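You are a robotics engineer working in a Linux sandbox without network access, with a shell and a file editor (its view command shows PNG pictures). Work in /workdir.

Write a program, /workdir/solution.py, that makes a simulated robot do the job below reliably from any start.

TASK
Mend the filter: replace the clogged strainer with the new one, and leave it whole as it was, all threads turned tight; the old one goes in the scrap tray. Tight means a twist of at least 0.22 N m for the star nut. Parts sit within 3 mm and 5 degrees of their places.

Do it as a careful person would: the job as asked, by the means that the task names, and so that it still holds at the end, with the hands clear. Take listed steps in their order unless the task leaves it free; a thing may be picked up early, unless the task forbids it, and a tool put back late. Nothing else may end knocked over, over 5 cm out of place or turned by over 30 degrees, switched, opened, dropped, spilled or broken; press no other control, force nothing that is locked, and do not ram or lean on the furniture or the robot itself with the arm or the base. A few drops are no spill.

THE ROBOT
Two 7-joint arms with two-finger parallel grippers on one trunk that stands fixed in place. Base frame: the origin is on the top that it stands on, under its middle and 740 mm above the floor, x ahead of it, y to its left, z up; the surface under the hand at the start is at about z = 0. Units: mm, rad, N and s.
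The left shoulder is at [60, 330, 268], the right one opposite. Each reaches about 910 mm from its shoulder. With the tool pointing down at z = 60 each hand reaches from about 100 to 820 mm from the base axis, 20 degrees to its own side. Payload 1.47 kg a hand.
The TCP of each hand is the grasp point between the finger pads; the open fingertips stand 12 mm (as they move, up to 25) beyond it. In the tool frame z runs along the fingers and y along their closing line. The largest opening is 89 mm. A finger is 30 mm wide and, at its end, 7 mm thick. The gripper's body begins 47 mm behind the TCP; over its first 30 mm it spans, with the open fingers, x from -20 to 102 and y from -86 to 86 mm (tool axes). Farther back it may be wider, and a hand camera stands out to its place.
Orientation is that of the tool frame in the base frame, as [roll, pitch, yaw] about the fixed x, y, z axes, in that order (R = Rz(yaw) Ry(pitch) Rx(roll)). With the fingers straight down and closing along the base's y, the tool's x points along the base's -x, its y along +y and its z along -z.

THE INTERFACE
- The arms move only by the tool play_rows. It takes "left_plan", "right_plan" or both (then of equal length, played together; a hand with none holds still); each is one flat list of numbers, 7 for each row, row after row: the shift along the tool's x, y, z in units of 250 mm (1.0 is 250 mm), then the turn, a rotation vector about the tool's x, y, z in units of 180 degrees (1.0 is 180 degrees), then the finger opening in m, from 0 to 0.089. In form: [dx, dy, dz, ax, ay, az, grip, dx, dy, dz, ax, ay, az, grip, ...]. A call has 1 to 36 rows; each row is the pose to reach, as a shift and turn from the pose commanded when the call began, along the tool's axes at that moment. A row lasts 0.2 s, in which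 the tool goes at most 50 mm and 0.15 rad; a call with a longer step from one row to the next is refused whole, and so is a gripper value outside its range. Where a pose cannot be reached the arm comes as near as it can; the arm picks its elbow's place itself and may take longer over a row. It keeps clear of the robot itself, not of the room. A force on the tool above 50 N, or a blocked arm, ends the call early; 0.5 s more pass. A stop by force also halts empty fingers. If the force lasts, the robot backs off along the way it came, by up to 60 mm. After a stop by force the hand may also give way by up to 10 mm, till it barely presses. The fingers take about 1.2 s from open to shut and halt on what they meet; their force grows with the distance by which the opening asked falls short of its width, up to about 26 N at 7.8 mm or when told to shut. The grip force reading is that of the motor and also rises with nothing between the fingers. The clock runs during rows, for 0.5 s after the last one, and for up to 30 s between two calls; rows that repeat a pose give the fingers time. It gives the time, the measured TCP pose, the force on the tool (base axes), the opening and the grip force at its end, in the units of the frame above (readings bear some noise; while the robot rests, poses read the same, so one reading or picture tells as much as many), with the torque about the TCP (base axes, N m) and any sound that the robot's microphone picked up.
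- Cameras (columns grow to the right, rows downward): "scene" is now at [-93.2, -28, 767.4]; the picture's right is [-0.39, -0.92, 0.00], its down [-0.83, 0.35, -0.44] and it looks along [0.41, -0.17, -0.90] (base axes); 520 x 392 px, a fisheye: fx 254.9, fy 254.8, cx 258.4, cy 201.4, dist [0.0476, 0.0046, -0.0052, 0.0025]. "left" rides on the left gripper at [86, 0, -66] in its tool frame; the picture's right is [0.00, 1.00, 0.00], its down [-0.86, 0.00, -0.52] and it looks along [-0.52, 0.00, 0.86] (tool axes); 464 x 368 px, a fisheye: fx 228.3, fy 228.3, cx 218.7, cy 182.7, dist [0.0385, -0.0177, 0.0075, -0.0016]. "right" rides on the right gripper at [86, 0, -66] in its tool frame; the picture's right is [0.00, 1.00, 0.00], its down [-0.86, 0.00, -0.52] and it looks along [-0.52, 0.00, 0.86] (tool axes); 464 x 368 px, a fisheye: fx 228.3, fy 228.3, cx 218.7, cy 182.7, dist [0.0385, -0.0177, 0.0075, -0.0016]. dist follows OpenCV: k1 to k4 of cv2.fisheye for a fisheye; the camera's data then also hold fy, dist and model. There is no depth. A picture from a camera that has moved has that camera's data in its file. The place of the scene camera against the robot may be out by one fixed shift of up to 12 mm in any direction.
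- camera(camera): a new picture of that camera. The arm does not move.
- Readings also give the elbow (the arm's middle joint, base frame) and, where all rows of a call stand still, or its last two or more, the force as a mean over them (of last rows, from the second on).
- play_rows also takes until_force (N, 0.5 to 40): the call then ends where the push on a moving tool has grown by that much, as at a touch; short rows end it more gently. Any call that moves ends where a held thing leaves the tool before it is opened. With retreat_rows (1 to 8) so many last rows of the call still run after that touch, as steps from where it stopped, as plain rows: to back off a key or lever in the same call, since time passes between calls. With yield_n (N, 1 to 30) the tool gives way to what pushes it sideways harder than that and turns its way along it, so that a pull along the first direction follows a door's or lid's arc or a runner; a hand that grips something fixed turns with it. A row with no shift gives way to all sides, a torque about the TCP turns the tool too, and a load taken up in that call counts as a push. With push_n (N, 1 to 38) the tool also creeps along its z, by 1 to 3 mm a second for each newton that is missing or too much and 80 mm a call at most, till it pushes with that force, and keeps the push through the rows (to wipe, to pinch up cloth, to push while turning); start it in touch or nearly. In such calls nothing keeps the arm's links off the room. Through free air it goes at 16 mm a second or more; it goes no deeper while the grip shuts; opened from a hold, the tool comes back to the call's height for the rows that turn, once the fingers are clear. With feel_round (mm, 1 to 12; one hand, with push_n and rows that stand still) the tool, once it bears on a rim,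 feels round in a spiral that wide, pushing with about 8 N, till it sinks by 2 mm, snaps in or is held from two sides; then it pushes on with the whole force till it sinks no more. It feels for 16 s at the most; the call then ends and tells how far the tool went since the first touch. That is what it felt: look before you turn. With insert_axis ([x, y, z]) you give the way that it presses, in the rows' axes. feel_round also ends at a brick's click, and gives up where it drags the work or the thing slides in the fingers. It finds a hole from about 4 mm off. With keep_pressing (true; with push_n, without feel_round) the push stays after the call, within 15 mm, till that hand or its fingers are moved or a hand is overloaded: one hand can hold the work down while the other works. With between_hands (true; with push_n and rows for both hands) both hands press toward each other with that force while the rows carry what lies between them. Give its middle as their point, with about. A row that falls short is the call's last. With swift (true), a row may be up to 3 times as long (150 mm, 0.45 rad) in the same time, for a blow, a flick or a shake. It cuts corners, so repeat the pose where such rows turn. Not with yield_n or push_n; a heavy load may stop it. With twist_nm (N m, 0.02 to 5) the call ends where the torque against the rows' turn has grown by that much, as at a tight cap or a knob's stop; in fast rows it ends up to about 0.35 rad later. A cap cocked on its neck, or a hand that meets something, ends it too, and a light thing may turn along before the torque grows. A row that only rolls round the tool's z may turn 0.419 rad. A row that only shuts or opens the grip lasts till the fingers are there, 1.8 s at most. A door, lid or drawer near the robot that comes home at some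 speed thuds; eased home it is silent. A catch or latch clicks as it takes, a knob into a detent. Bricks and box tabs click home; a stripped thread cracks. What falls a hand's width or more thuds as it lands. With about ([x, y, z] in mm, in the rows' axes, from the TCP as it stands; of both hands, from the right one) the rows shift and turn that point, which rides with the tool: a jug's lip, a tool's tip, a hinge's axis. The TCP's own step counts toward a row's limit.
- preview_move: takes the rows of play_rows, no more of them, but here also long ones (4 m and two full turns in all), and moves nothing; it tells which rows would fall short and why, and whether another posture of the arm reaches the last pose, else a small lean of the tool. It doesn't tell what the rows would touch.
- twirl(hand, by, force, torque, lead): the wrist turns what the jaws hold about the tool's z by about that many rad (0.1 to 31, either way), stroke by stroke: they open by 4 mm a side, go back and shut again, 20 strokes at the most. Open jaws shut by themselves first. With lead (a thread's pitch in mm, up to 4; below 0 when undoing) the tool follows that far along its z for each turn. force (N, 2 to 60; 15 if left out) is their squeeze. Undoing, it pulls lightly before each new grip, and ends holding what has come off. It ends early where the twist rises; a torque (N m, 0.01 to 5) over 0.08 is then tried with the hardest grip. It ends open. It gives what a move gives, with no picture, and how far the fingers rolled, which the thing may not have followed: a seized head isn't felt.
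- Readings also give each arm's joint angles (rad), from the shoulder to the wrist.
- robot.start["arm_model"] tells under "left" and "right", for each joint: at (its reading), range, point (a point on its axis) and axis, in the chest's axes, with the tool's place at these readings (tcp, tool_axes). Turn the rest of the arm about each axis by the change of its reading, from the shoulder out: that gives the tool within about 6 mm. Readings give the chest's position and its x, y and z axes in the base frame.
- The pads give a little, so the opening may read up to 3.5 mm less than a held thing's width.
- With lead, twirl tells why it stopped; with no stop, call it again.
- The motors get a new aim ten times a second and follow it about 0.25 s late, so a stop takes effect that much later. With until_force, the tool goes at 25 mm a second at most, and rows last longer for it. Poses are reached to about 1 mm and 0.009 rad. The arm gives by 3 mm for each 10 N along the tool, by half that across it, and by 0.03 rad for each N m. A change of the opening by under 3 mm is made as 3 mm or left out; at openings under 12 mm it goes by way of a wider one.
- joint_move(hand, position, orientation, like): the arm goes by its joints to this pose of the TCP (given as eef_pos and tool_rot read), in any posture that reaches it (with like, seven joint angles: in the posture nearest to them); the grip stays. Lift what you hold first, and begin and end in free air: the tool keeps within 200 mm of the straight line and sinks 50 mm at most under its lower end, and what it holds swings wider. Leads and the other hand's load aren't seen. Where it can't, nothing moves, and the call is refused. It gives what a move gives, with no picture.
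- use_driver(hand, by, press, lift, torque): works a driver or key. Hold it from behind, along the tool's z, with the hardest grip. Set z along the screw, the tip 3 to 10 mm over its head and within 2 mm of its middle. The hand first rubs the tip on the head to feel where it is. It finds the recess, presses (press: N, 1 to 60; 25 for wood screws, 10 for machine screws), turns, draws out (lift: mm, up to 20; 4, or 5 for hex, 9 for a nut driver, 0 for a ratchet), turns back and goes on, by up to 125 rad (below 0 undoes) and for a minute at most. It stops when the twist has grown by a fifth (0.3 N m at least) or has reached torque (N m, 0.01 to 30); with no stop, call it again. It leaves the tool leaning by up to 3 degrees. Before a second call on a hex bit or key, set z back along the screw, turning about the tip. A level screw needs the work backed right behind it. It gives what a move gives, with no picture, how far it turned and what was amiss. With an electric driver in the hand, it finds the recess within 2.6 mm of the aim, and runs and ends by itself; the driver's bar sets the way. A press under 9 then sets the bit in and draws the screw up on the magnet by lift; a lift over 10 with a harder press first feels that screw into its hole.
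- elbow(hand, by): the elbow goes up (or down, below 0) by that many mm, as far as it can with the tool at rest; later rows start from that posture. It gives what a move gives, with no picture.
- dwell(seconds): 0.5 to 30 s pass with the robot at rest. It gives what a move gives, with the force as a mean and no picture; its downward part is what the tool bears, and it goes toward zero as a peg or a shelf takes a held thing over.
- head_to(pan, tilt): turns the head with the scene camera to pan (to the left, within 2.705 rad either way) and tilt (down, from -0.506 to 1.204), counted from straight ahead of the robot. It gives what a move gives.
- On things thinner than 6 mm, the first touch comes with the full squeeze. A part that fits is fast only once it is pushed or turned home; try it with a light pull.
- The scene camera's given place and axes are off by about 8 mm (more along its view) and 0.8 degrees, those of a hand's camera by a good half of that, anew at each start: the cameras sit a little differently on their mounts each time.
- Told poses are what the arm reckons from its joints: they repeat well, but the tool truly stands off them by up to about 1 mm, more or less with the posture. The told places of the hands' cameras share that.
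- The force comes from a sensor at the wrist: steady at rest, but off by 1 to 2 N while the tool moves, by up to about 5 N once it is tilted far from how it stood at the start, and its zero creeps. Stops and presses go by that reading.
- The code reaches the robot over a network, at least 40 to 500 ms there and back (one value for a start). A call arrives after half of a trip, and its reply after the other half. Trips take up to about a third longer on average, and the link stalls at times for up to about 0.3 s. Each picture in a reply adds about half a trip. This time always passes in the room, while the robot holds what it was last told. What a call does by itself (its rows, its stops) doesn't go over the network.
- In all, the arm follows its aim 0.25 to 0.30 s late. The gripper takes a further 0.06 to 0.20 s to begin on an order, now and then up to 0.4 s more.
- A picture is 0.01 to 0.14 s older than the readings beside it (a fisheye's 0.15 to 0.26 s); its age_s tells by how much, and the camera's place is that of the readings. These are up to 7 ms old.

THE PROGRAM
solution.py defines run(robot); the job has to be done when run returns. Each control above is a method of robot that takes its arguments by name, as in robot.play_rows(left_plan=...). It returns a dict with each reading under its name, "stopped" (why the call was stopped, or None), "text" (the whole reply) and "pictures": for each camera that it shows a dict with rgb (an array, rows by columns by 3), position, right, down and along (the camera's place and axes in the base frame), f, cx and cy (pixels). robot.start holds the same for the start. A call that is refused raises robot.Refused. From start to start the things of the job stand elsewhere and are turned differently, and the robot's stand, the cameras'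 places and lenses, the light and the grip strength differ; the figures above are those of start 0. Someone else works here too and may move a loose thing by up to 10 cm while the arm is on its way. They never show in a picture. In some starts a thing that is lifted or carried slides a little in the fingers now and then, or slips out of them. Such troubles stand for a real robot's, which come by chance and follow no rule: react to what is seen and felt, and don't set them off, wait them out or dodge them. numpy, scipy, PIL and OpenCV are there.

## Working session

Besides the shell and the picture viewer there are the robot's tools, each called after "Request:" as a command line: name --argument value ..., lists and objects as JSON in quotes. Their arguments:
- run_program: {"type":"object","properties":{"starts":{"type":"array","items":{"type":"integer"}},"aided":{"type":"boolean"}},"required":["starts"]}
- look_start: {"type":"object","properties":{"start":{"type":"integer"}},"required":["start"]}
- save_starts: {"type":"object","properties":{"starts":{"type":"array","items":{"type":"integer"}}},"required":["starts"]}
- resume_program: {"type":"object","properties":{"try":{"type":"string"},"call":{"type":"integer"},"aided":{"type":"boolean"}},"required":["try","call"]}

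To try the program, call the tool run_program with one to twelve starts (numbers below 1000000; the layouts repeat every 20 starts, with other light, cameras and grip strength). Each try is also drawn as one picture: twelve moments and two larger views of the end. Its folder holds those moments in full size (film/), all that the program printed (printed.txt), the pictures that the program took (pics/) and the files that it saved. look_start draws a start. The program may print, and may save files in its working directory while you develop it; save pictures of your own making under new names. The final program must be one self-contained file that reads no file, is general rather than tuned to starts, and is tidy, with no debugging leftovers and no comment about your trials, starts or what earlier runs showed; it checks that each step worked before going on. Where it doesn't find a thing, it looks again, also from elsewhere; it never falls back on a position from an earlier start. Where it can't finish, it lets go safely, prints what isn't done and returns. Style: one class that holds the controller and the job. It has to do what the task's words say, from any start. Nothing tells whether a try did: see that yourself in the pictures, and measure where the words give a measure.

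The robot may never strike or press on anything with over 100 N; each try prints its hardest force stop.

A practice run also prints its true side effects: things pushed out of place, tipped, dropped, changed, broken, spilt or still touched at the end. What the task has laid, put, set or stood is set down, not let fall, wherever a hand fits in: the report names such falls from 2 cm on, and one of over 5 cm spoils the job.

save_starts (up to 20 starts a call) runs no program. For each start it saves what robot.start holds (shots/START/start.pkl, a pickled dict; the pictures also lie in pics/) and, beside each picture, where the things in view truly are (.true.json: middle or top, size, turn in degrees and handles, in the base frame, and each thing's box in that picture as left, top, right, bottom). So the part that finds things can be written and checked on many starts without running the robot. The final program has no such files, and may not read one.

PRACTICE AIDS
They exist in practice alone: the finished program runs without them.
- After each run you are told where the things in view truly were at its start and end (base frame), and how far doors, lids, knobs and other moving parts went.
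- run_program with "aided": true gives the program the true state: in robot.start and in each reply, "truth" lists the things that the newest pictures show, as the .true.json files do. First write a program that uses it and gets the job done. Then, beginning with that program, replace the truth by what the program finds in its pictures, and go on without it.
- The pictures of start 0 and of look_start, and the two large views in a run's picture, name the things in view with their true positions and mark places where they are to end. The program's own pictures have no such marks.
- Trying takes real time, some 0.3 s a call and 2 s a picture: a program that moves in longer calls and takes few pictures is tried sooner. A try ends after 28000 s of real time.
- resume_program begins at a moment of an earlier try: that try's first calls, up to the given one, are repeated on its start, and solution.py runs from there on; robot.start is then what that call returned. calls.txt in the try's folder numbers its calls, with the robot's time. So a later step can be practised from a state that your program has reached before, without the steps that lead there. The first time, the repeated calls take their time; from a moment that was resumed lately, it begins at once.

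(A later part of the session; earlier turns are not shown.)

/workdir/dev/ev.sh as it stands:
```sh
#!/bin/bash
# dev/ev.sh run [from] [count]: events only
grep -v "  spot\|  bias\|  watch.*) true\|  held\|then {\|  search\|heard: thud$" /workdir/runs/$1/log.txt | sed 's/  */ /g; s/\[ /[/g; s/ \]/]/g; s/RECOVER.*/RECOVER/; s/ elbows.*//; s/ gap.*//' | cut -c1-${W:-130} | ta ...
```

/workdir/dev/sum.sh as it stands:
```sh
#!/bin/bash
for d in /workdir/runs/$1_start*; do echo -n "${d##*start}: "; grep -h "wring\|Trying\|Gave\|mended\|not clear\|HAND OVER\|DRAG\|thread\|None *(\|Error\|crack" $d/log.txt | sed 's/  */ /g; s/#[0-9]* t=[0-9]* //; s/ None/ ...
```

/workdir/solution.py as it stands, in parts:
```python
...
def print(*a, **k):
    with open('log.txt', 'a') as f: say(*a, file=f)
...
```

Request:
run_program --starts '[191,192,193,194,195,196,197,198,199,200,203,204]'

```text
start 191: the program ran to its end; ended at 819 s after 504 calls; force stops 0; side effects: none; picture: runs/057_start191/film.png
truly, at the start (base frame, mm): strainer middle [146.0, 191.0, 36.0], turned -104.0 degrees; filter dome middle [290.0, 50.0, 85.0], turned -90.0 degrees; star nut middle [290.0, 50.0, 139.0], turned -90.0 degrees; clogged strainer middle [290.0, 50.0, 76.0], turned -90.0 degrees; scrap top [320.0, -310.0, 4.0], turned -90.0 degrees; leaflet middle [533.0, 103.0, 133.0], turned -107.0 degrees; scrap tray middle [320.0, -310.0, 18.0], turned -90.0 degrees
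truly, at the end (base frame, mm): strainer middle [290.0, 50.0, 76.0], turned -105.0 degrees; filter dome middle [290.0, 50.0, 85.0], turned -89.0 degrees; star nut middle [290.0, 50.0, 139.0], turned 115.0 degrees; clogged strainer middle [323.0, -313.0, 40.0], turned -109.0 degrees; scrap top [320.0, -310.0, 4.0], turned -90.0 degrees; scrap tray middle [320.0, -310.0, 18.0], turned -90.0 degrees; parts tub middle [600.0, 500.0, 35.0], turned -3.0 degrees

start 192: the program ran to its end; ended at 569 s after 310 calls; force stops 0; side effects: none; picture: runs/057_start192/film.png
truly, at the start (base frame, mm): strainer middle [339.0, 140.0, 36.0], turned -100.0 degrees; filter dome middle [290.0, 50.0, 85.0], turned -90.0 degrees; star nut middle [290.0, 50.0, 139.0], turned -90.0 degrees; clogged strainer middle [290.0, 50.0, 76.0], turned -90.0 degrees; scrap top [320.0, -310.0, 4.0], turned -90.0 degrees; scrap tray middle [320.0, -310.0, 18.0], turned -90.0 degrees; leaflet middle [582.0, 134.0, 133.0], turned -84.0 degrees
truly, at the end (base frame, mm): strainer middle [290.0, 49.0, 76.0], turned 110.0 degrees; filter dome middle [290.0, 50.0, 85.0], turned -90.0 degrees; star nut middle [290.0, 50.0, 139.0], turned -176.0 degrees; clogged strainer middle [320.0, -298.0, 40.0], turned -106.0 degrees; scrap top [320.0, -310.0, 4.0], turned -90.0 degrees; scrap tray middle [320.0, -310.0, 18.0], turned -90.0 degrees; parts tub middle [600.0, 500.0, 35.0], turned -3.0 degrees

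start 193: the program ran to its end; ended at 531 s after 319 calls; force stops 0; side effects: none; picture: runs/057_start193/film.png
truly, at the start (base frame, mm): strainer middle [348.0, 255.0, 36.0], turned 99.0 degrees; filter dome middle [290.0, 150.0, 85.0], turned -90.0 degrees; star nut middle [290.0, 150.0, 139.0], turned -90.0 degrees; clogged strainer middle [290.0, 150.0, 76.0], turned -90.0 degrees; scrap top [320.0, -210.0, 4.0], turned -90.0 degrees; leaflet middle [540.0, 20.0, 133.0], turned -88.0 degrees; scrap tray middle [320.0, -210.0, 18.0], turned -90.0 degrees
truly, at the end (base frame, mm): strainer middle [290.0, 150.0, 76.0], turned 91.0 degrees; filter dome middle [291.0, 150.0, 85.0], turned -90.0 degrees; star nut middle [290.0, 150.0, 139.0], turned -115.0 degrees; clogged strainer middle [320.0, -207.0, 40.0], turned -90.0 degrees; scrap top [320.0, -210.0, 4.0], turned -90.0 degrees; scrap tray middle [320.0, -210.0, 18.0], turned -90.0 degrees

start 194: the program ran to its end; ended at 529 s after 309 calls; force stops 0; side effects: none; picture: runs/057_start194/film.png
truly, at the start (base frame, mm): strainer middle [218.0, 168.0, 36.0], turned 44.0 degrees; filter dome middle [290.0, 0.0, 85.0], turned -90.0 degrees; star nut middle [290.0, 0.0, 139.0], turned -90.0 degrees; clogged strainer middle [290.0, 0.0, 76.0], turned -90.0 degrees; scrap top [320.0, -360.0, 4.0], turned -90.0 degrees; leaflet middle [564.0, 90.0, 133.0], turned -85.0 degrees; scrap tray middle [320.0, -360.0, 18.0], turned -90.0 degrees
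truly, at the end (base frame, mm): strainer middle [290.0, -1.0, 76.0], turned 44.0 degrees; filter dome middle [290.0, 0.0, 85.0], turned -90.0 degrees; star nut middle [290.0, 0.0, 139.0], turned -117.0 degrees; clogged strainer middle [320.0, -352.0, 40.0], turned -149.0 degrees; scrap top [320.0, -360.0, 4.0], turned -90.0 degrees; scrap tray middle [320.0, -360.0, 18.0], turned -90.0 degrees; parts tub middle [600.0, 450.0, 35.0], turned -3.0 degrees

start 195: the program ran to its end; ended at 629 s after 356 calls; force stops 0; side effects: none; picture: runs/057_start195/film.png
truly, at the start (base frame, mm): strainer middle [247.0, 327.0, 36.0], turned -160.0 degrees; filter dome middle [240.0, 200.0, 85.0], turned -90.0 degrees; star nut middle [240.0, 200.0, 139.0], turned -90.0 degrees; clogged strainer middle [240.0, 200.0, 76.0], turned -90.0 degrees; scrap top [270.0, -160.0, 4.0], turned -90.0 degrees; leaflet middle [537.0, 158.0, 133.0], turned -85.0 degrees
truly, at the end (base frame, mm): strainer middle [240.0, 200.0, 76.0], turned 47.0 degrees; filter dome middle [240.0, 200.0, 85.0], turned -90.0 degrees; star nut middle [240.0, 200.0, 139.0], turned -123.0 degrees; clogged strainer middle [268.0, -152.0, 40.0], turned -90.0 degrees; scrap top [270.0, -160.0, 4.0], turned -90.0 degrees; scrap tray middle [270.0, -160.0, 18.0], turned -90.0 degrees

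start 196: the program ran to its end; ended at 501 s after 309 calls; force stops 0; side effects: none; picture: runs/057_start196/film.png
truly, at the start (base frame, mm): strainer middle [376.0, 407.0, 36.0], turned -124.0 degrees; filter dome middle [290.0, 150.0, 85.0], turned -90.0 degrees; star nut middle [290.0, 150.0, 139.0], turned -90.0 degrees; clogged strainer middle [290.0, 150.0, 76.0], turned -90.0 degrees; scrap top [320.0, -210.0, 4.0], turned -90.0 degrees; leaflet middle [527.0, 126.0, 133.0], turned -107.0 degrees; parts tub middle [600.0, 600.0, 35.0], turned -3.0 degrees; scrap tray middle [320.0, -210.0, 18.0], turned -90.0 degrees
truly, at the end (base frame, mm): strainer middle [290.0, 150.0, 76.0], turned -161.0 degrees; filter dome middle [290.0, 149.0, 85.0], turned -92.0 degrees; star nut middle [290.0, 150.0, 139.0], turned -117.0 degrees; clogged strainer middle [315.0, -206.0, 40.0], turned -86.0 degrees; scrap top [320.0, -210.0, 4.0], turned -90.0 degrees; scrap tray middle [320.0, -210.0, 18.0], turned -90.0 degrees

start 197: the program ran to its end; ended at 569 s after 333 calls; force stops 0; side effects: none; picture: runs/057_start197/film.png
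truly, at the start (base frame, mm): strainer middle [204.0, 370.0, 36.0], turned -50.0 degrees; filter dome middle [290.0, 200.0, 85.0], turned -90.0 degrees; star nut middle [290.0, 200.0, 139.0], turned -90.0 degrees; clogged strainer middle [290.0, 200.0, 76.0], turned -90.0 degrees; scrap top [320.0, -160.0, 4.0], turned -90.0 degrees; leaflet middle [541.0, 166.0, 133.0], turned -97.0 degrees; scrap tray middle [320.0, -160.0, 18.0], turned -90.0 degrees
truly, at the end (base frame, mm): strainer middle [291.0, 200.0, 76.0], turned -88.0 degrees; filter dome middle [289.0, 199.0, 85.0], turned -90.0 degrees; star nut middle [290.0, 200.0, 139.0], turned -125.0 degrees; clogged strainer middle [323.0, -165.0, 40.0], turned -90.0 degrees; scrap top [320.0, -160.0, 4.0], turned -90.0 degrees; scrap tray middle [320.0, -160.0, 18.0], turned -90.0 degrees; leaflet middle [541.0, 166.0, 133.0], turned -97.0 degrees

start 198: the program ran to its end; ended at 780 s after 384 calls; force stops 0; side effects: none; picture: runs/057_start198/film.png
truly, at the start (base frame, mm): strainer middle [186.0, 14.0, 36.0], turned -123.0 degrees; filter dome middle [240.0, 100.0, 85.0], turned -90.0 degrees; star nut middle [240.0, 100.0, 139.0], turned -90.0 degrees; clogged strainer middle [240.0, 100.0, 76.0], turned -90.0 degrees; scrap top [270.0, -260.0, 4.0], turned -90.0 degrees; leaflet middle [522.0, 102.0, 133.0], turned -93.0 degrees; scrap tray middle [270.0, -260.0, 18.0], turned -90.0 degrees
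truly, at the end (base frame, mm): strainer middle [239.0, 100.0, 76.0], turned -154.0 degrees; filter dome middle [240.0, 100.0, 85.0], turned -92.0 degrees; star nut middle [240.0, 100.0, 139.0], turned -91.0 degrees; clogged strainer middle [271.0, -249.0, 40.0], turned -91.0 degrees; scrap top [270.0, -262.0, 4.0], turned -90.0 degrees; scrap tray middle [270.0, -262.0, 18.0], turned -90.0 degrees; parts tub middle [550.0, 550.0, 35.0], turned -3.0 degrees

start 199: the program ran to its end; ended at 508 s after 320 calls; force stops 0; side effects: none; picture: runs/057_start199/film.png
truly, at the start (base frame, mm): strainer middle [291.0, 333.0, 36.0], turned -13.0 degrees; filter dome middle [290.0, 50.0, 85.0], turned -90.0 degrees; star nut middle [290.0, 50.0, 139.0], turned -90.0 degrees; clogged strainer middle [290.0, 50.0, 76.0], turned -90.0 degrees; scrap top [320.0, -310.0, 4.0], turned -90.0 degrees; leaflet middle [516.0, 39.0, 133.0], turned -75.0 degrees; scrap tray middle [320.0, -310.0, 18.0], turned -90.0 degrees
truly, at the end (base frame, mm): strainer middle [290.0, 50.0, 76.0], turned -38.0 degrees; filter dome middle [289.0, 50.0, 85.0], turned -90.0 degrees; star nut middle [290.0, 50.0, 139.0], turned 125.0 degrees; clogged strainer middle [321.0, -309.0, 40.0], turned -109.0 degrees; scrap top [320.0, -310.0, 4.0], turned -90.0 degrees; scrap tray middle [320.0, -310.0, 18.0], turned -90.0 degrees; parts tub middle [600.0, 500.0, 35.0], turned -3.0 degrees

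start 200: the program ran to its end; ended at 530 s after 322 calls; force stops 0; side effects: none; picture: runs/057_start200/film.png
truly, at the start (base frame, mm): strainer middle [101.0, 130.0, 36.0], turned -90.0 degrees; filter dome middle [240.0, 50.0, 85.0], turned -90.0 degrees; star nut middle [240.0, 50.0, 139.0], turned -90.0 degrees; clogged strainer middle [240.0, 50.0, 76.0], turned -90.0 degrees; scrap top [270.0, -310.0, 4.0], turned -90.0 degrees; leaflet middle [512.0, 33.0, 133.0], turned -89.0 degrees; scrap tray middle [270.0, -310.0, 18.0], turned -90.0 degrees
truly, at the end (base frame, mm): strainer middle [240.0, 50.0, 76.0], turned -84.0 degrees; filter dome middle [240.0, 49.0, 85.0], turned -86.0 degrees; star nut middle [240.0, 50.0, 139.0], turned -114.0 degrees; clogged strainer middle [271.0, -310.0, 40.0], turned -118.0 degrees; scrap top [270.0, -310.0, 4.0], turned -90.0 degrees; scrap tray middle [270.0, -310.0, 18.0], turned -90.0 degrees; parts tub middle [550.0, 500.0, 35.0], turned -3.0 degrees

start 203: the program ran to its end; ended at 905 s after 718 calls; force stops 0; side effects: none; picture: runs/057_start203/film.png
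truly, at the start (base frame, mm): strainer middle [228.0, 285.0, 36.0], turned -179.0 degrees; filter dome middle [290.0, 200.0, 85.0], turned -90.0 degrees; star nut middle [290.0, 200.0, 139.0], turned -90.0 degrees; clogged strainer middle [290.0, 200.0, 76.0], turned -90.0 degrees; scrap top [320.0, -160.0, 4.0], turned -90.0 degrees; leaflet middle [490.0, 242.0, 133.0], turned -81.0 degrees; scrap tray middle [320.0, -160.0, 18.0], turned -90.0 degrees; parts tub middle [600.0, 650.0, 35.0], turned -3.0 degrees
truly, at the end (base frame, mm):

start 204: the program ran to its end; ended at 560 s after 324 calls; force stops 0; side effects: none; picture: runs/057_start204/film.png
truly, at the start (base frame, mm): strainer middle [151.0, 225.0, 36.0], turned 145.0 degrees; filter dome middle [290.0, 50.0, 85.0], turned -90.0 degrees; star nut middle [290.0, 50.0, 139.0], turned -90.0 degrees; clogged strainer middle [290.0, 50.0, 76.0], turned -90.0 degrees; scrap top [320.0, -310.0, 4.0], turned -90.0 degrees; leaflet middle [532.0, 19.0, 133.0], turned -74.0 degrees; scrap tray middle [320.0, -310.0, 18.0], turned -90.0 degrees
truly, at the end (base frame, mm): strainer middle [290.0, 50.0, 76.0], turned -35.0 degrees; filter dome middle [291.0, 49.0, 85.0], turned -88.0 degrees; star nut middle [290.0, 50.0, 139.0], turned -119.0 degrees; clogged strainer middle [322.0, -300.0, 40.0], turned -106.0 degrees; scrap top [320.0, -310.0, 4.0], turned -90.0 degrees; scrap tray middle [320.0, -310.0, 18.0], turned -90.0 degrees; parts tub middle [600.0, 500.0, 35.0], turned -3.0 degrees
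```

```bash
cd /workdir; dev/sum.sh 057 | cut -c1-330; W=150 dev/ev.sh 057_start203 4 45
```

```text
191: new strainer slipped.|fingers met something on the way down to the new strainer.|fingers met something on the way down to the new strainer.|HAND OVER|watch dome l (0.09, 0.23)|thread False True|wring 0.438 7 28.2|The filter is mended.|
192: thread False True|wring 0.445 4 28.3|The filter is mended.|
193: thread False False|thread True True|wring 0.420 4 27.6|The filter is mended.|
194: thread False True|wring 0.397 4 27.6|The filter is mended.|
195: watch new l (0.0, 0.0)|thread False True|wring 0.472 6 28.0|The filter is mended.|
196: thread False True|wring 0.475 5 28.1|The filter is mended.|
197: thread False True|wring 0.443 7 27.6|The filter is mended.|
198: star nut slipped.|fingers met something on the way down to the star nut.|DRAG nut|thread False True|wring 0.402 5 23.0|The filter is mended.|
199: thread False False|thread True True|wring 0.397 4 27.8|The filter is mended.|
200: thread False False|thread True True|wring 0.457 5 28.0|The filter is mended.|
203: dome slipped.|watch dome l (0.44, 0.77)|new strainer slipped.|DRAG new|DRAG new|HAND OVER|new strainer slipped.|HAND OVER|watch dome l (0.06, 0.08)|thread False False|thread True True|wring 0.400 4 27.6|The filter is mended.|
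204: thread False True|wring 0.437 4 28.1|The filter is mended.|
#68 t=68 survey tray [326. -155.] new [232. 286.] None None
#68 t=68 STEP transfer nut bench
#79 t=86 FOUND new [229.2 285.5 36.] 0.0 0.77 1.0 true None
#80 t=86 choose left [291.34 200.16 157. 0. 0. -0.]
#93 t=102 hold nut [0.5 -0.03 8.86] [0.12 0.09] mid [290.99 199.88 139.04] true None
#113 t=186 unscrewed None
#115 t=187 choose left [240.52 50.04 32.86 0. -0. 0.]
#126 t=205 STEP transfer dome bench
#127 t=205 choose left [291.34 200.16 122. 0. 0. -0.]
#140 t=221 hold dome [0.21 0.13 -8.63] [-0.03 -0.11] mid [291.16 199.95 85.13] true None
#142 t=226 choose left [160.22 -30.21 87.37 0. 0. 0.]
Trying again: the dome slipped out of the fingers.
#143 t=228 RECOVER
#154 t=241 FOUND new [229.4 285.6 36.1] 0.0 0.7 1.0 true None
#162 t=250 FOUND dome [290.5 200.3 92.4] 2.9 0.74 0.8 true None
#170 t=259 FOUND nut [242.8 49.7 9.] 0.0 0.92 0.48 true None
#171 t=259 choose left [291.07 198.56 129.35 0. 0. 0.05]
#190 t=281 FOUND dome [290.4 200.5 92.4] 3.0 0.71 0.8 true None
#191 t=281 choose left [291.3 198.73 129.39 0.52 0. 0.05]
#204 t=297 hold dome [-0.56 -0.23 -7.89] [-0.18 3.3] mid [290.3 198.28 92.07] true None
#206 t=302 choose left [139.47 12.82 88.03 0. 0. 0.]
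#217 t=316 STEP scrap
#219 t=320 choose right [291.34 200.16 112. 0. 0. -0.]
#232 t=337 hold old [0.11 0.3 0.22] [0.1 0.11] mid [291.68 200.49 75.78] true None
#234 t=343 choose right [326.11 -155.24 82.22 0. -0. 0.]
#248 t=362 STEP transfer new filter
#249 t=362 choose left [229.42 285.64 72.07 0.67 0. -0.]
#262 t=378 hold new [0.36 -0.34 0.08] [0.04 -0.19] mid [229.46 285.81 35.72] true None
#264 t=380 choose left [291.7 200.39 221.08 0. -0. 0.]
Trying again: the new strainer slipped out of the fingers.
#265 t=381 RECOVER
#280 t=399 FOUND new [150.2 277.9 18.9] 90.0 0.78 0.96 true None
#288 t=409 FOUND dome [136.9 11.1 45.] 0.0 0.78 0.97 true None
#296 t=418 FOUND nut [242.5 49.8 9.] 0.0 0.95 0.44 true None
#347 t=422 choose None None
#347 t=422 DRAG new None None
#360 t=422 choose right [83.58 222.46 42.07 1.18 0.27 0.]
#368 t=448 dragged True None None
#384 t=472 FOUND new [163.2 283.1 18.4] 89.5 0.77 0.91 true None
#445 t=476 choose None None
#445 t=476 DRAG new None None
#465 t=476 choose right [108.21 228.17 41.38 1.23 0. 0.3]
#473 t=501 dragged True None None
#489 t=525 FOUND new [172.5 291.7 18.8] 89.8 0.78 0.91 true None
#497 t=529 choose left [195.36 313.01 30.29 3.89 0.27 0.]
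```

View /workdir/runs/057_start203/film.png

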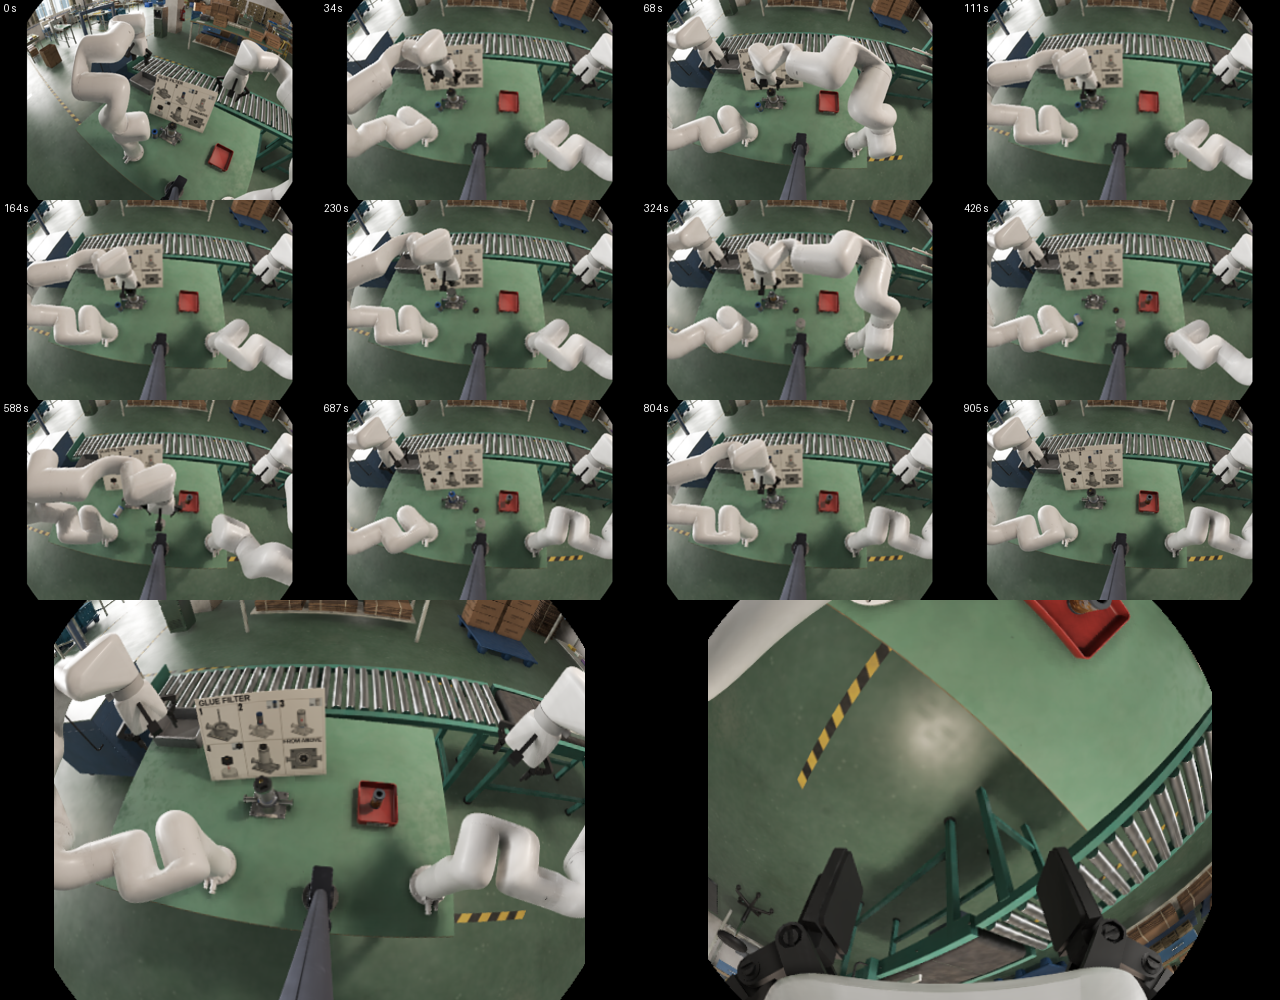

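```bash
cd /workdir && cat dev/build.sh && dev/build.sh final && wc -l solution.py && awk 'length>120' solution.py | wc -l && python3 -c "import ast,sys; ast.parse(open('solution.py').read()); print('ok')" && (python3 -m pyflakes solution.py || true) && ls old | tail -20
```

```text
#!/bin/bash
# dev/build.sh [final|N] [state.pkl]: join the sources into solution.py, with the development footer unless "final"
cd /workdir
cat src/[0-9]_*.py > solution.py
if [ "$1" != final ]; then python3 - "${1:-1}" "$2" >> solution.py <<'P'
import sys,zlib,base64
s=open('dev/footer.py').read().replace('VERBOSE = 1\n',f'VERBOSE = {sys.argv[1]}\n')
if sys.argv[2]: s=s.replace("STATE = ''","STATE = %r"%base64.b64encode(zlib.compress(open(sys.argv[2],'rb').read())).decode())
print(s,end='')
P
fi
python3 -m py_compile solution.py && wc -l solution.py
1367 solution.py
1367 solution.py
0
ok
final_048.py
final_054.py
src_024
src_028
src_030
src_033
src_037
src_040
src_044
src_047
src_048
src_053
src_057
python3.13: No module named pyflakes
```

```bash
cd /workdir && sed -n 1,420p solution.py
```

```text
"""Mend the glue filter: swap the clogged strainer for the new one and close the filter up tight.

Lengths are in mm, angles in rad, forces in N. A part's pose is a 4 x 4 matrix whose origin is the middle of its
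top face and whose z runs up its axis. A hand's aim is [x, y, z, yaw, lean, bank], with the yaw unwrapped.
"""
from types import SimpleNamespace as Record

import cv2
import numpy as np
from scipy.optimize import least_squares
from scipy.spatial.transform import Rotation

SIDE = {'left': 1, 'right': -1}
DOWN = np.diag([-1.0, 1.0, -1.0])
WIDE = 89.0
ROD_TOP = 141.0
TRAY_FLOOR = 4.0
PITCH = 1.25
TIGHT = 0.22
STROKE = 4.0
SLIDE = 30
LOOKOUT = 235.0
CARRYING = 275.0
POSTURE = [1.1, -0.5, -0.4, 2.0, -0.2, 1.6, -2.4]
MEETING = np.array([350.0, 0, 345])
UP = np.array([0, 0, 1.0, 0, 0, 0])
SCATTER = np.repeat([1.5, 0.009], 3)

# The map of the bench: its cells' size and the lines of their middles.
CELL = 5
MAP_X, MAP_Y = np.arange(-100, 800, CELL), np.arange(-650, 650, CELL)

# How far a fitted pose may shift along and tilt about its axes: on its end, on its side, askew, between the fingers.
ON_END, ON_SIDE = (10, 10, 0.2, 0.002, 0.002), (0.3, 5, 5, 0.1, 0.01)
ASKEW, HELD = (5, 5, 5, 0.1, 0.1), (0.15, 1, 10, 0.01, 0.3)

# How a part rests, which is also the face of it that looks up.
UPRIGHT, LYING, INVERTED = 1, 0, -1

# How the colour changes outward across a rim.
ANY, LIGHTER, DARKER, WARMER, COOLER = (0, 0, 0), (0.6,) * 3, (-0.6,) * 3, (0.7, 0, -0.7), (-0.7, 0, 0.7)

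# seat: height of the top on the filter. core: how far above the middle lies a point that can't be seen through.
# grasp, brim: how far beyond an end the TCP is, alone and when two hands hold.
# rims: radius, level, lobe height, face that shows it, shown from the side, colour change.
# wall: radius and two levels of the plain side. marks, for each way to rest: colour, weight, radius, level.
PARTS = {
    'nut': Record(
        name='star nut', radius=20, height=18, seat=148, core=0, grasp=9, brim=16.5, wall=None,
        rims=[(6.3, 0, 0, UPRIGHT, False, DARKER), (4, 0, 0, UPRIGHT, False, LIGHTER),
              (18.5, 0, 1.5, UPRIGHT, True, ANY), (18.5, -16.5, 1.5, INVERTED, True, LIGHTER)],
        marks={UPRIGHT: [('light', 1, 5.2, 0), ('light', -1, 11, 0), ('bench', -0.5, 12, 0), ('grey', 0.2, 12, 0)],
               LYING: [('dark', 0.2, 19, -4), ('dark', 0.2, 19, -14), ('ground', -0.5, 19, -9),
                       ('ground', 0.5, 28, -9)],
               INVERTED: [('dark', 0.4, 13, -17), ('ground', -0.5, 13, -17), ('ground', 0.5, 30, -17),
                          ('light', -1.5, 5.2, -18), ('light', 1.5, 12, -17)]}),
    'dome': Record(
        name='dome', radius=28, height=90, seat=130, core=39, grasp=-8, brim=-6, wall=(27.6, -32, -85),
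        rims=[(27.7, 0, 0, UPRIGHT, True, ANY), (4.6, -0.3, 0, UPRIGHT, False, ANY),
              (27.8, -12, 0, INVERTED, True, ANY), (9.6, -12.3, 0, INVERTED, False, ANY),
              (28, -90, 0, INVERTED, True, ANY)],
        marks={UPRIGHT: [('grey', 0.5, 12, 0), ('grey', 0.5, 23, 0), ('grey', -0.3, 35, 0), ('blue', -1, 16, 0)],
               LYING: [('grey', 0.4, 28, -6), ('grey', 0.3, 27, -45), ('grey', 0.3, 27, -80), ('grey', -0.5, 36, -45)],
               INVERTED: [('grey', 0.6, 17, -12), ('grey', 0.4, 17, -90), ('grey', -0.3, 35, -90)]}),
    'new': Record(
        name='new strainer', radius=19, height=72, seat=112, core=0, grasp=0, brim=-2, wall=(18, -30, -60),
        rims=[(19, 0, 0, UPRIGHT, True, WARMER), (9.5, -1.5, 0, UPRIGHT, False, ANY), (19, -8, 0, LYING, True, WARMER),
              (18.5, -64, 0, LYING, True, COOLER), (19, -72, 0, INVERTED, True, WARMER)],
        marks={UPRIGHT: [('blue', 1, 15, 0), ('blue', -0.5, 28, 0)],
               LYING: [('blue', 0.5, 19, -4), ('blue', 0.5, 19, -68), ('blue', -0.5, 18, -36)]}),
    'old': Record(
        name='clogged strainer', radius=19, height=72, seat=112, core=0, grasp=0, brim=-2, wall=(18, -30, -60),
        rims=[(19, 0, 0, UPRIGHT, True, ANY), (9.5, -1.5, 0, UPRIGHT, False, ANY), (19, -8, 0, LYING, True, ANY),
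              (18.5, -64, 0, LYING, True, COOLER), (19, -72, 0, INVERTED, True, ANY)],
        marks={UPRIGHT: [('grey', 0.4, 15, 0), ('brass', 0.8, 12, -75)],
               LYING: [('grey', 0.3, 19, -4), ('grey', 0.3, 19, -68), ('brass', 0.6, 18, -52)]}),
}
FILTER = Record(marks={UPRIGHT: [('dark', 1, 12, 0), ('grey', 1, 42, -142), ('bench', 1, 100, -148)]})


class FilterMender:
    """The controller of both arms and the job that they do."""

    def __init__(self, robot):
        self.robot = robot
        self.readings = robot.start
        self.aim = {hand: self.measured(hand, 0) for hand in SIDE}
        self.grip = {hand: WIDE for hand in SIDE}
        self.mount = {camera: np.zeros(6) for camera in ('scene', *SIDE)}
        self.bare = np.zeros((len(MAP_X), len(MAP_Y), 2), bool)
        self.fixtures = np.zeros(self.bare.shape[:2])
        self.axis = {}
        self.seats = {}
        self.places = {}
        self.last_seen = {}
        self.slipped = set()
        self.tried = []
        self.tray = None
        self.main = 'left'
        self.held = None

    # ---------------------------------------------------------------- moving

    @classmethod
    def tool(cls, aim):
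        """The tool's pose at one aim or at many."""
        aim = np.asarray(aim, float)
        pose = cls.pose(aim[..., :3])
        pose[..., :3, :3] = Rotation.from_euler('ZXY', aim[..., [3, 5, 4]] * [1, 1, -1]).as_matrix() @ DOWN
        return pose

    def measured(self, hand, near_yaw):
        turn = Rotation.from_euler('xyz', self.readings[hand + '_tool_rot']).as_matrix() @ DOWN
        angles = Rotation.from_matrix(turn).as_euler('ZXY')[[0, 2, 1]] * [1, -1, 1]
        angles[0] += 2 * np.pi * round((near_yaw - angles[0]) / (2 * np.pi))
        return np.append(self.readings[hand + '_eef_pos'], angles)

    def actual(self, hand):
        return self.measured(hand, self.aim[hand][3])

    def force(self, hand):
        return np.array(self.readings.get(hand + '_mean force', self.readings[hand + '_force']))

    def plan(self, hand, aims, grips):
        """The rows that take a hand through these aims."""
        steps = np.linalg.inv(self.tool(self.aim[hand])) @ self.tool(aims)
        turns = Rotation.from_matrix(steps[:, :3, :3]).as_rotvec()
        for before, turn in zip(turns, turns[1:]):
            if np.linalg.norm(turn - before) > np.pi:
                turn *= 1 - 2 * np.pi / np.linalg.norm(turn)
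        rows = np.column_stack([steps[:, :3, 3] / 250, turns / np.pi, np.broadcast_to(grips, len(aims)) / 1000])
        return {hand + '_plan': rows.ravel().tolist()}

    def play(self, hand, aims, grips=None, **limits):
        """Take a hand through the aims. True if it got to the last one, False if a given limit stopped it."""
        aims = np.array(aims)
        grips = np.broadcast_to(self.grip[hand] if grips is None else grips, len(aims))
        for first in range(0, len(aims), 36):
            start, rows = self.aim[hand], aims[first:first + 36]
            self.readings = self.robot.play_rows(**self.plan(hand, rows, grips[first:first + 36]), **limits)
            self.aim[hand], self.grip[hand] = rows[-1].copy(), grips[first + len(rows) - 1]
            actual = self.measured(hand, (start[3] + rows[-1, 3]) / 2)
            miss, way = abs(actual - rows[-1]), (rows[-1] - start)[:3]
            if self.readings['stopped'] or miss[:3].max() > 6 + 0.02 * np.linalg.norm(way) or miss[3:].max() > 0.08:
                self.aim[hand] = actual
                if 'until_force' in limits and way.any() and miss[3:].max() < 0.03:
                    self.aim[hand] = start + (rows[-1] - start) * ((actual - start)[:3] @ way) / (way @ way)
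                self.check_hold(hand)
                if limits:
                    return False
                raise InterruptedError(f"the {hand} hand was stopped: {self.readings['stopped'] or 'out of reach'}")
            self.check_hold(hand)
        return True

    def settle(self, hand):
        """Draw the aim toward the measured pose, which scatters about it, so that relative moves don't drift."""
        miss = self.actual(hand) - self.aim[hand]
        self.aim[hand] += miss - 0.7 * np.clip(miss, -SCATTER, SCATTER)

    def holds(self, hand):
        return self.held is not None and self.held.hand == hand

    def check_hold(self, hand):
        if self.holds(hand):
            left = 'left the' in (self.readings['stopped'] or '')
            if left or self.readings[hand + '_finger_gap'] < 12:
                part, self.held = self.held.part, None
                self.last_seen[part] = self.actual(hand)[:2]
                self.slipped.add(part)
                raise InterruptedError(f'the {PARTS[part].name} slipped out of the fingers')

    @staticmethod
    def line(start, goal, step=45):
        """Aims along a straight move, each within a row's reach of the one before."""
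        change = abs(goal - start)
        count = max(np.linalg.norm(change[:3]) / step, change[3:].sum() / (0.14 if change[:2].any() else 0.13), 1)
        return np.linspace(start, goal, int(np.ceil(count)) + 1)[1:]

    def move(self, hand, goal, step=45, **limits):
        return self.play(hand, self.line(self.aim[hand], goal, step), **limits)

    def rise(self, hand, by, step=45, **limits):
        return self.move(hand, self.aim[hand] + by * UP, step, **limits)

    def set_grip(self, hand, opening):
        self.play(hand, [self.aim[hand]] * 2, opening)

    def rest(self, seconds=0.5):
        self.readings = self.robot.dwell(seconds=seconds)

    @staticmethod
    def polar(hand, place):
        """Distance and heading of one place or many from a hand's shoulder."""
        x, y = place[..., 0] - 60, place[..., 1] - 330 * SIDE[hand]
        return np.hypot(x, y), np.arctan2(y, x)

    def crowding(self, places):
        """How far places lie inside the range round the shoulders where the arms are in their own way."""
        return sum(np.maximum(330 - self.polar(hand, places)[0], 0) for hand in SIDE)

    def facing(self, hand, place):
        """The aim at a place with the camera toward the robot, as far as the wrist's range lets it be."""
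        yaw = SIDE[hand] * max(0, SIDE[hand] * self.polar(hand, np.asarray(place))[1] + 0.4)
        return np.array([*place, yaw, 0, 0], float)

    def route(self, hand, goal):
        """The legs of a way to the goal: up, across above all that stands there and round the shoulder, and down."""
        start = self.aim[hand]
        across = np.linspace(start, goal, 200)
        distance, heading = self.polar(hand, across)
        bulge = np.maximum(min(distance[0], distance[-1], 250) - distance, 0)
        across[:, :2] += bulge[:, None] * np.column_stack([np.cos(heading), np.sin(heading)])
        lowest = (across[::8, 2] - self.clearance(across[::8], self.hull(hand), self.relief(15))).max()
        lowest += 10 + SLIDE * self.holds(hand)
        across[:, 2] = np.linspace(max(start[2], lowest), max(goal[2], lowest), len(across))
        steps = abs(np.diff(across, axis=0))
        rows = np.append(0, np.maximum(np.linalg.norm(steps[:, :3], axis=1) / 45, steps[:, 3:].sum(1) / 0.14).cumsum())
        marks = np.linspace(0, rows[-1], int(rows[-1]) + 2)[1:]
        legs = [np.column_stack([np.interp(marks, rows, column) for column in across.T])]
        if across[0, 2] > start[2] + 1:
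            legs[0] = np.vstack([self.line(start, across[0]), across[0], across[0], legs[0]])
        if across[-1, 2] > goal[2] + 1:
            legs.append(self.line(across[-1], goal))
        else:
            legs[-1][-1] = goal
        return legs

    def reaches(self, hand, goal, *further):
        """Whether a hand can travel to the goal and go on through the further aims, with the other hand away."""
        self.make_way(hand)
        aims = np.vstack(self.route(hand, goal))
        aims = np.vstack([aims[::-1][::max(3, len(aims) // 30 + 1)][::-1], *further])
        try:
            return 'fall short' not in self.robot.preview_move(**self.plan(hand, aims, self.grip[hand]))['text']
        except self.robot.Refused:
            return False

    def travel(self, hand, goal, opening=None):
        """Go to an aim through free air, after sending the other hand out of the way."""
        self.make_way(hand)
        self.follow(hand, goal, opening)

    def follow(self, hand, goal, opening=None):
        for leg in self.route(hand, goal):
            self.play(hand, leg, opening)
            self.settle(hand)
        elbow = self.readings[hand + '_elbow'][2]
        if elbow < 330:
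            self.readings = self.robot.elbow(hand=hand, by=460 - elbow)

    @staticmethod
    def other(hand):
        return 'left' if hand == 'right' else 'right'

    def make_way(self, hand):
        self.withdraw(self.other(hand))

    def home(self, hand):
        return self.facing(hand, (300, 450 * SIDE[hand], 340))

    def is_home(self, hand):
        return np.linalg.norm((self.home(hand) - self.aim[hand])[:3]) < 20

    def withdraw(self, hand):
        if not self.is_home(hand):
            self.follow(hand, self.home(hand), WIDE)

    def unwind(self, hand):
        """Take a hand home by its joints, into the posture that the unwrapped yaws count from."""
        self.rise(hand, 400 - self.aim[hand][2])
        aim = self.home(hand) + 60 * UP
        turn = Rotation.from_matrix(self.tool(aim)[:3, :3]).as_euler('xyz').tolist()
        self.readings = self.robot.joint_move(hand=hand, position=aim[:3].tolist(), orientation=turn, like=POSTURE)
        self.aim[hand] = aim
        self.move(hand, self.home(hand))

    # ---------------------------------------------------------------- room to move

    def note_bench(self, view):
        """Mark the cells of the map, on the bench and a little above it, that this view shows to be empty."""
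        bench = cv2.erode(view.colours['bench'] * (view.rgb.mean(2) > 35), np.ones((3, 3), np.uint8))
        seen = self.sample(bench, self.project(view, self.grid(MAP_X, MAP_Y, [0, 22])))
        self.bare |= seen.reshape(self.bare.shape) > 0.8

    def covered(self):
        return cv2.medianBlur((~self.bare.all(2)).astype(np.uint8), 3)

    @staticmethod
    def within(place, radius):
        return np.hypot(MAP_X[:, None] - place[0], MAP_Y - place[1]) <= radius

    def note_fixtures(self):
        """Keep the heights of the filter's body and of the leaflet behind it, which rises steeply from its front."""
        axis, covered = self.axis[self.main], self.covered()
        behind = ~self.within(axis, 70) & (MAP_X[:, None] > axis[0]) & (self.tray_depth(MAP_X[:, None], MAP_Y) < -25)
        hidden = cv2.medianBlur((~self.bare[..., 0]).astype(np.uint8), 3)
        big = cv2.morphologyEx(hidden * behind, cv2.MORPH_OPEN, np.ones((15, 15), np.uint8))
        labels = cv2.connectedComponents(big)[1]
        leaflet = big * np.isin(labels, labels[:, abs(MAP_Y - axis[1]) < 150])
        body = self.within(axis, 95) * cv2.morphologyEx(covered, cv2.MORPH_CLOSE, np.ones((3, 3), np.uint8))
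        self.fixtures = np.max([2.8 * CELL * leaflet.cumsum(0), 38 * body, 46 * self.within(axis, 40)], 0).clip(0, 270)

    def relief(self, margin, without=None):
        """Heights over the map, widened by a margin. What isn't known is taken to rise steeply from its edge."""
        if not self.axis:
            return np.full(self.fixtures.shape, 270.0)
        axis = self.axis[self.main]
        heights = np.minimum(2.8 * CELL * cv2.distanceTransform(self.covered(), cv2.DIST_L2, 5), 270)
        heights[self.within(axis, 95)] = 0
        for part, pose in self.places.items():
            heights[self.within(pose[:3, 3], PARTS[part].radius + 25) & (heights < 75)] = 0
        heights = np.maximum(heights, self.fixtures)
        if self.tray is not None:
            depth = self.tray_depth(MAP_X[:, None], MAP_Y)
            heights[depth > -25] = 0
            heights[abs(depth - 2) < 7] = 36
        for part in self.places.keys() - {without}:
            shape, pose = PARTS[part], self.places[part]
            for point in self.spine(part, pose):
                top = point[2] + shape.radius * np.hypot(*pose[:2, 2])
                heights = np.maximum(heights, top * self.within(point, shape.radius))
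        if without is None or self.where(without) != 'filter':
            heights = np.maximum(heights, ROD_TOP * self.within(axis, 7))
        size = 2 * round(margin / CELL) + 1
        return cv2.dilate(heights, cv2.getStructuringElement(cv2.MORPH_ELLIPSE, (size, size)))

    def room(self, without=None):
        """How far each cell of the map lies from anything that stands on the bench."""
        return CELL * cv2.distanceTransform((self.relief(0, without) == 0).astype(np.uint8), cv2.DIST_L2, 5)

    def spine(self, part, pose):
        return self.carry(pose, np.outer(np.linspace(0, -PARTS[part].height, 6), [0, 0, 1]))

    @staticmethod
    def boxes(opening):
        """Opposite corners of boxes round the gripper's camera, body, links and fingers, in the tool's frame."""
        half = opening / 2
        side = np.array([[(40, 0, -137), (105, 50, -47)], [(-40, 0, -137), (40, half + 42, -47)],
                         [(-18, half, -47), (18, half + 36, -14)], [(-15, half, -14), (15, half + 9, 24)]])
        return np.stack([side, side * [1, -1, 1]], 1).reshape(-1, 2, 3)

    def hull(self, hand, opening=None):
        """Points of the gripper and of what it holds, in the tool's frame."""
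        points = np.vstack([self.grid(*map(np.linspace, one, other, (abs(other - one) / (13, 13, 45)).astype(int) + 2))
                            for one, other in self.boxes(opening or self.readings[hand + '_finger_gap'])])
        if self.holds(hand):
            shape = PARTS[self.held.part]
            rings = [self.ring(radius, level) for radius in (8, shape.radius - 2) for level in (-2, 2 - shape.height)]
            points = np.vstack([points, self.carry(self.held.pose, np.vstack(rings))])
        return points

    def clearance(self, aims, hull, heights):
        """How far the hull stays above the heights at one aim or at each of many."""
        points = self.carry(self.tool(aims), hull)
        return (points[..., 2] - heights[self.cell(points)]).min(-1)

    @staticmethod
    def cell(points):
        return tuple(np.clip(np.rint((points[..., i] - line[0]) / CELL).astype(int), 0, len(line) - 1)
                     for i, line in enumerate((MAP_X, MAP_Y)))

    def choose(self, options, hull, without, lift, leave=0):
        """The cheapest of the (cost, hand, aim) options that has room, and that the arm can come down to by lift.

        It must then also be able to go straight up to the height leave.
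        """
        options = [(cost, hand, aim) for cost, hand, aim in options
                   if 0.2 < SIDE[hand] * (aim[3] - self.polar(hand, aim)[1]) < 2 * np.pi - 0.4]
        aims = np.reshape([aim for _, _, aim in options], (-1, 6))
        tight, easy, roomy = (self.clearance(aims, hull, self.relief(margin, without)) > 0.5 for margin in (0, 5, 20))
        costs = np.array([cost for cost, _, _ in options]) - 8 * easy - 2 * roomy
        for index in [index for index in np.argsort(costs) if tight[index]][:60]:
            _, hand, aim = options[index]
            if self.reaches(hand, *aim + np.outer([lift, lift / 2, 0, -8, max(leave - aim[2], 0)], UP)):
                return hand, aim
        return None, None

    # ---------------------------------------------------------------- pictures

    def view(self, picture, camera):
        """A picture with its camera's geometry and maps of its colours, taken relative to the green bench."""
        rgb = cv2.GaussianBlur(picture['rgb'].astype(np.float32), (0, 0), 0.6)
        log = np.log(rgb + 12)
        green, warm, light = log[..., 1] - (log[..., 0] + log[..., 2]) / 2, log[..., 0] - log[..., 2], log.mean(2)
        bench = green > min(0.12, np.percentile(green, 90))
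        green, warm, light = (c - np.median(c[bench]) for c in (green, warm, light))
        ramp = self.ramp
        red = ramp(warm / 2 - green, 0.26, 0.36) * ramp(warm / 2 + green, 0.1, 0)
        plain = ramp(abs(warm - 0.05), 0.4, 0.25) * (1 - red)
        grey = ramp(green, -0.06, -0.14) * plain
        colours = {'bench': plain - grey, 'ground': plain - grey + red, 'red': red, 'grey': grey, 'light': light,
                   'dark': grey * ramp(light, 0, -0.5), 'blue': ramp(warm, -0.25, -0.55),
                   'brass': ramp(warm, 0.25, 0.6) * ramp(green, -0.4, -0.28)}
        gx, gy = (cv2.Sobel(log, cv2.CV_32F, *order, scale=0.125) for order in ((1, 0), (0, 1)))
        xx, xy, yy = (cv2.GaussianBlur(g.sum(2), (0, 0), 1.0) for g in (gx * gx, gx * gy, gy * gy))
        view = Record(camera=camera, picture=picture, rgb=rgb, colours=colours,
                      tool=self.tool(self.actual(camera)) if camera in SIDE else None,
                      grain=np.dstack([xx - yy, 2 * xy]) / (xx + yy + 0.003)[..., None],
                      middle=np.array([picture['cx'], picture['cy']]), focal=np.array([picture['f'], picture['fy']]),
                      lens=list(picture['dist'])[::-1] + [1])
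        return self.mounted(view, self.mount[camera])

    @staticmethod
    def mounted(view, mount):
        """The view with its camera shifted and turned by the error of its mount."""
        axes = np.array([view.picture[key] for key in ('right', 'down', 'along')], float)
        view.centre = np.array(view.picture['position'], float) + mount[:3] @ axes
        view.axes = Rotation.from_rotvec(mount[3:]).as_matrix() @ axes
        return view

    @staticmethod
    def ramp(value, zero, one):
        return np.clip((value - zero) / (one - zero), 0, 1)

    @staticmethod
    def project(view, points):
        q = (points - view.centre) @ view.axes.T
        radius = np.hypot(q[..., 0], q[..., 1]) + 1e-9
        angle = np.minimum(np.arctan2(radius, q[..., 2]), 1.6)
        return view.middle + view.focal * q[..., :2] * (angle * np.polyval(view.lens, angle ** 2) / radius)[..., None]
```

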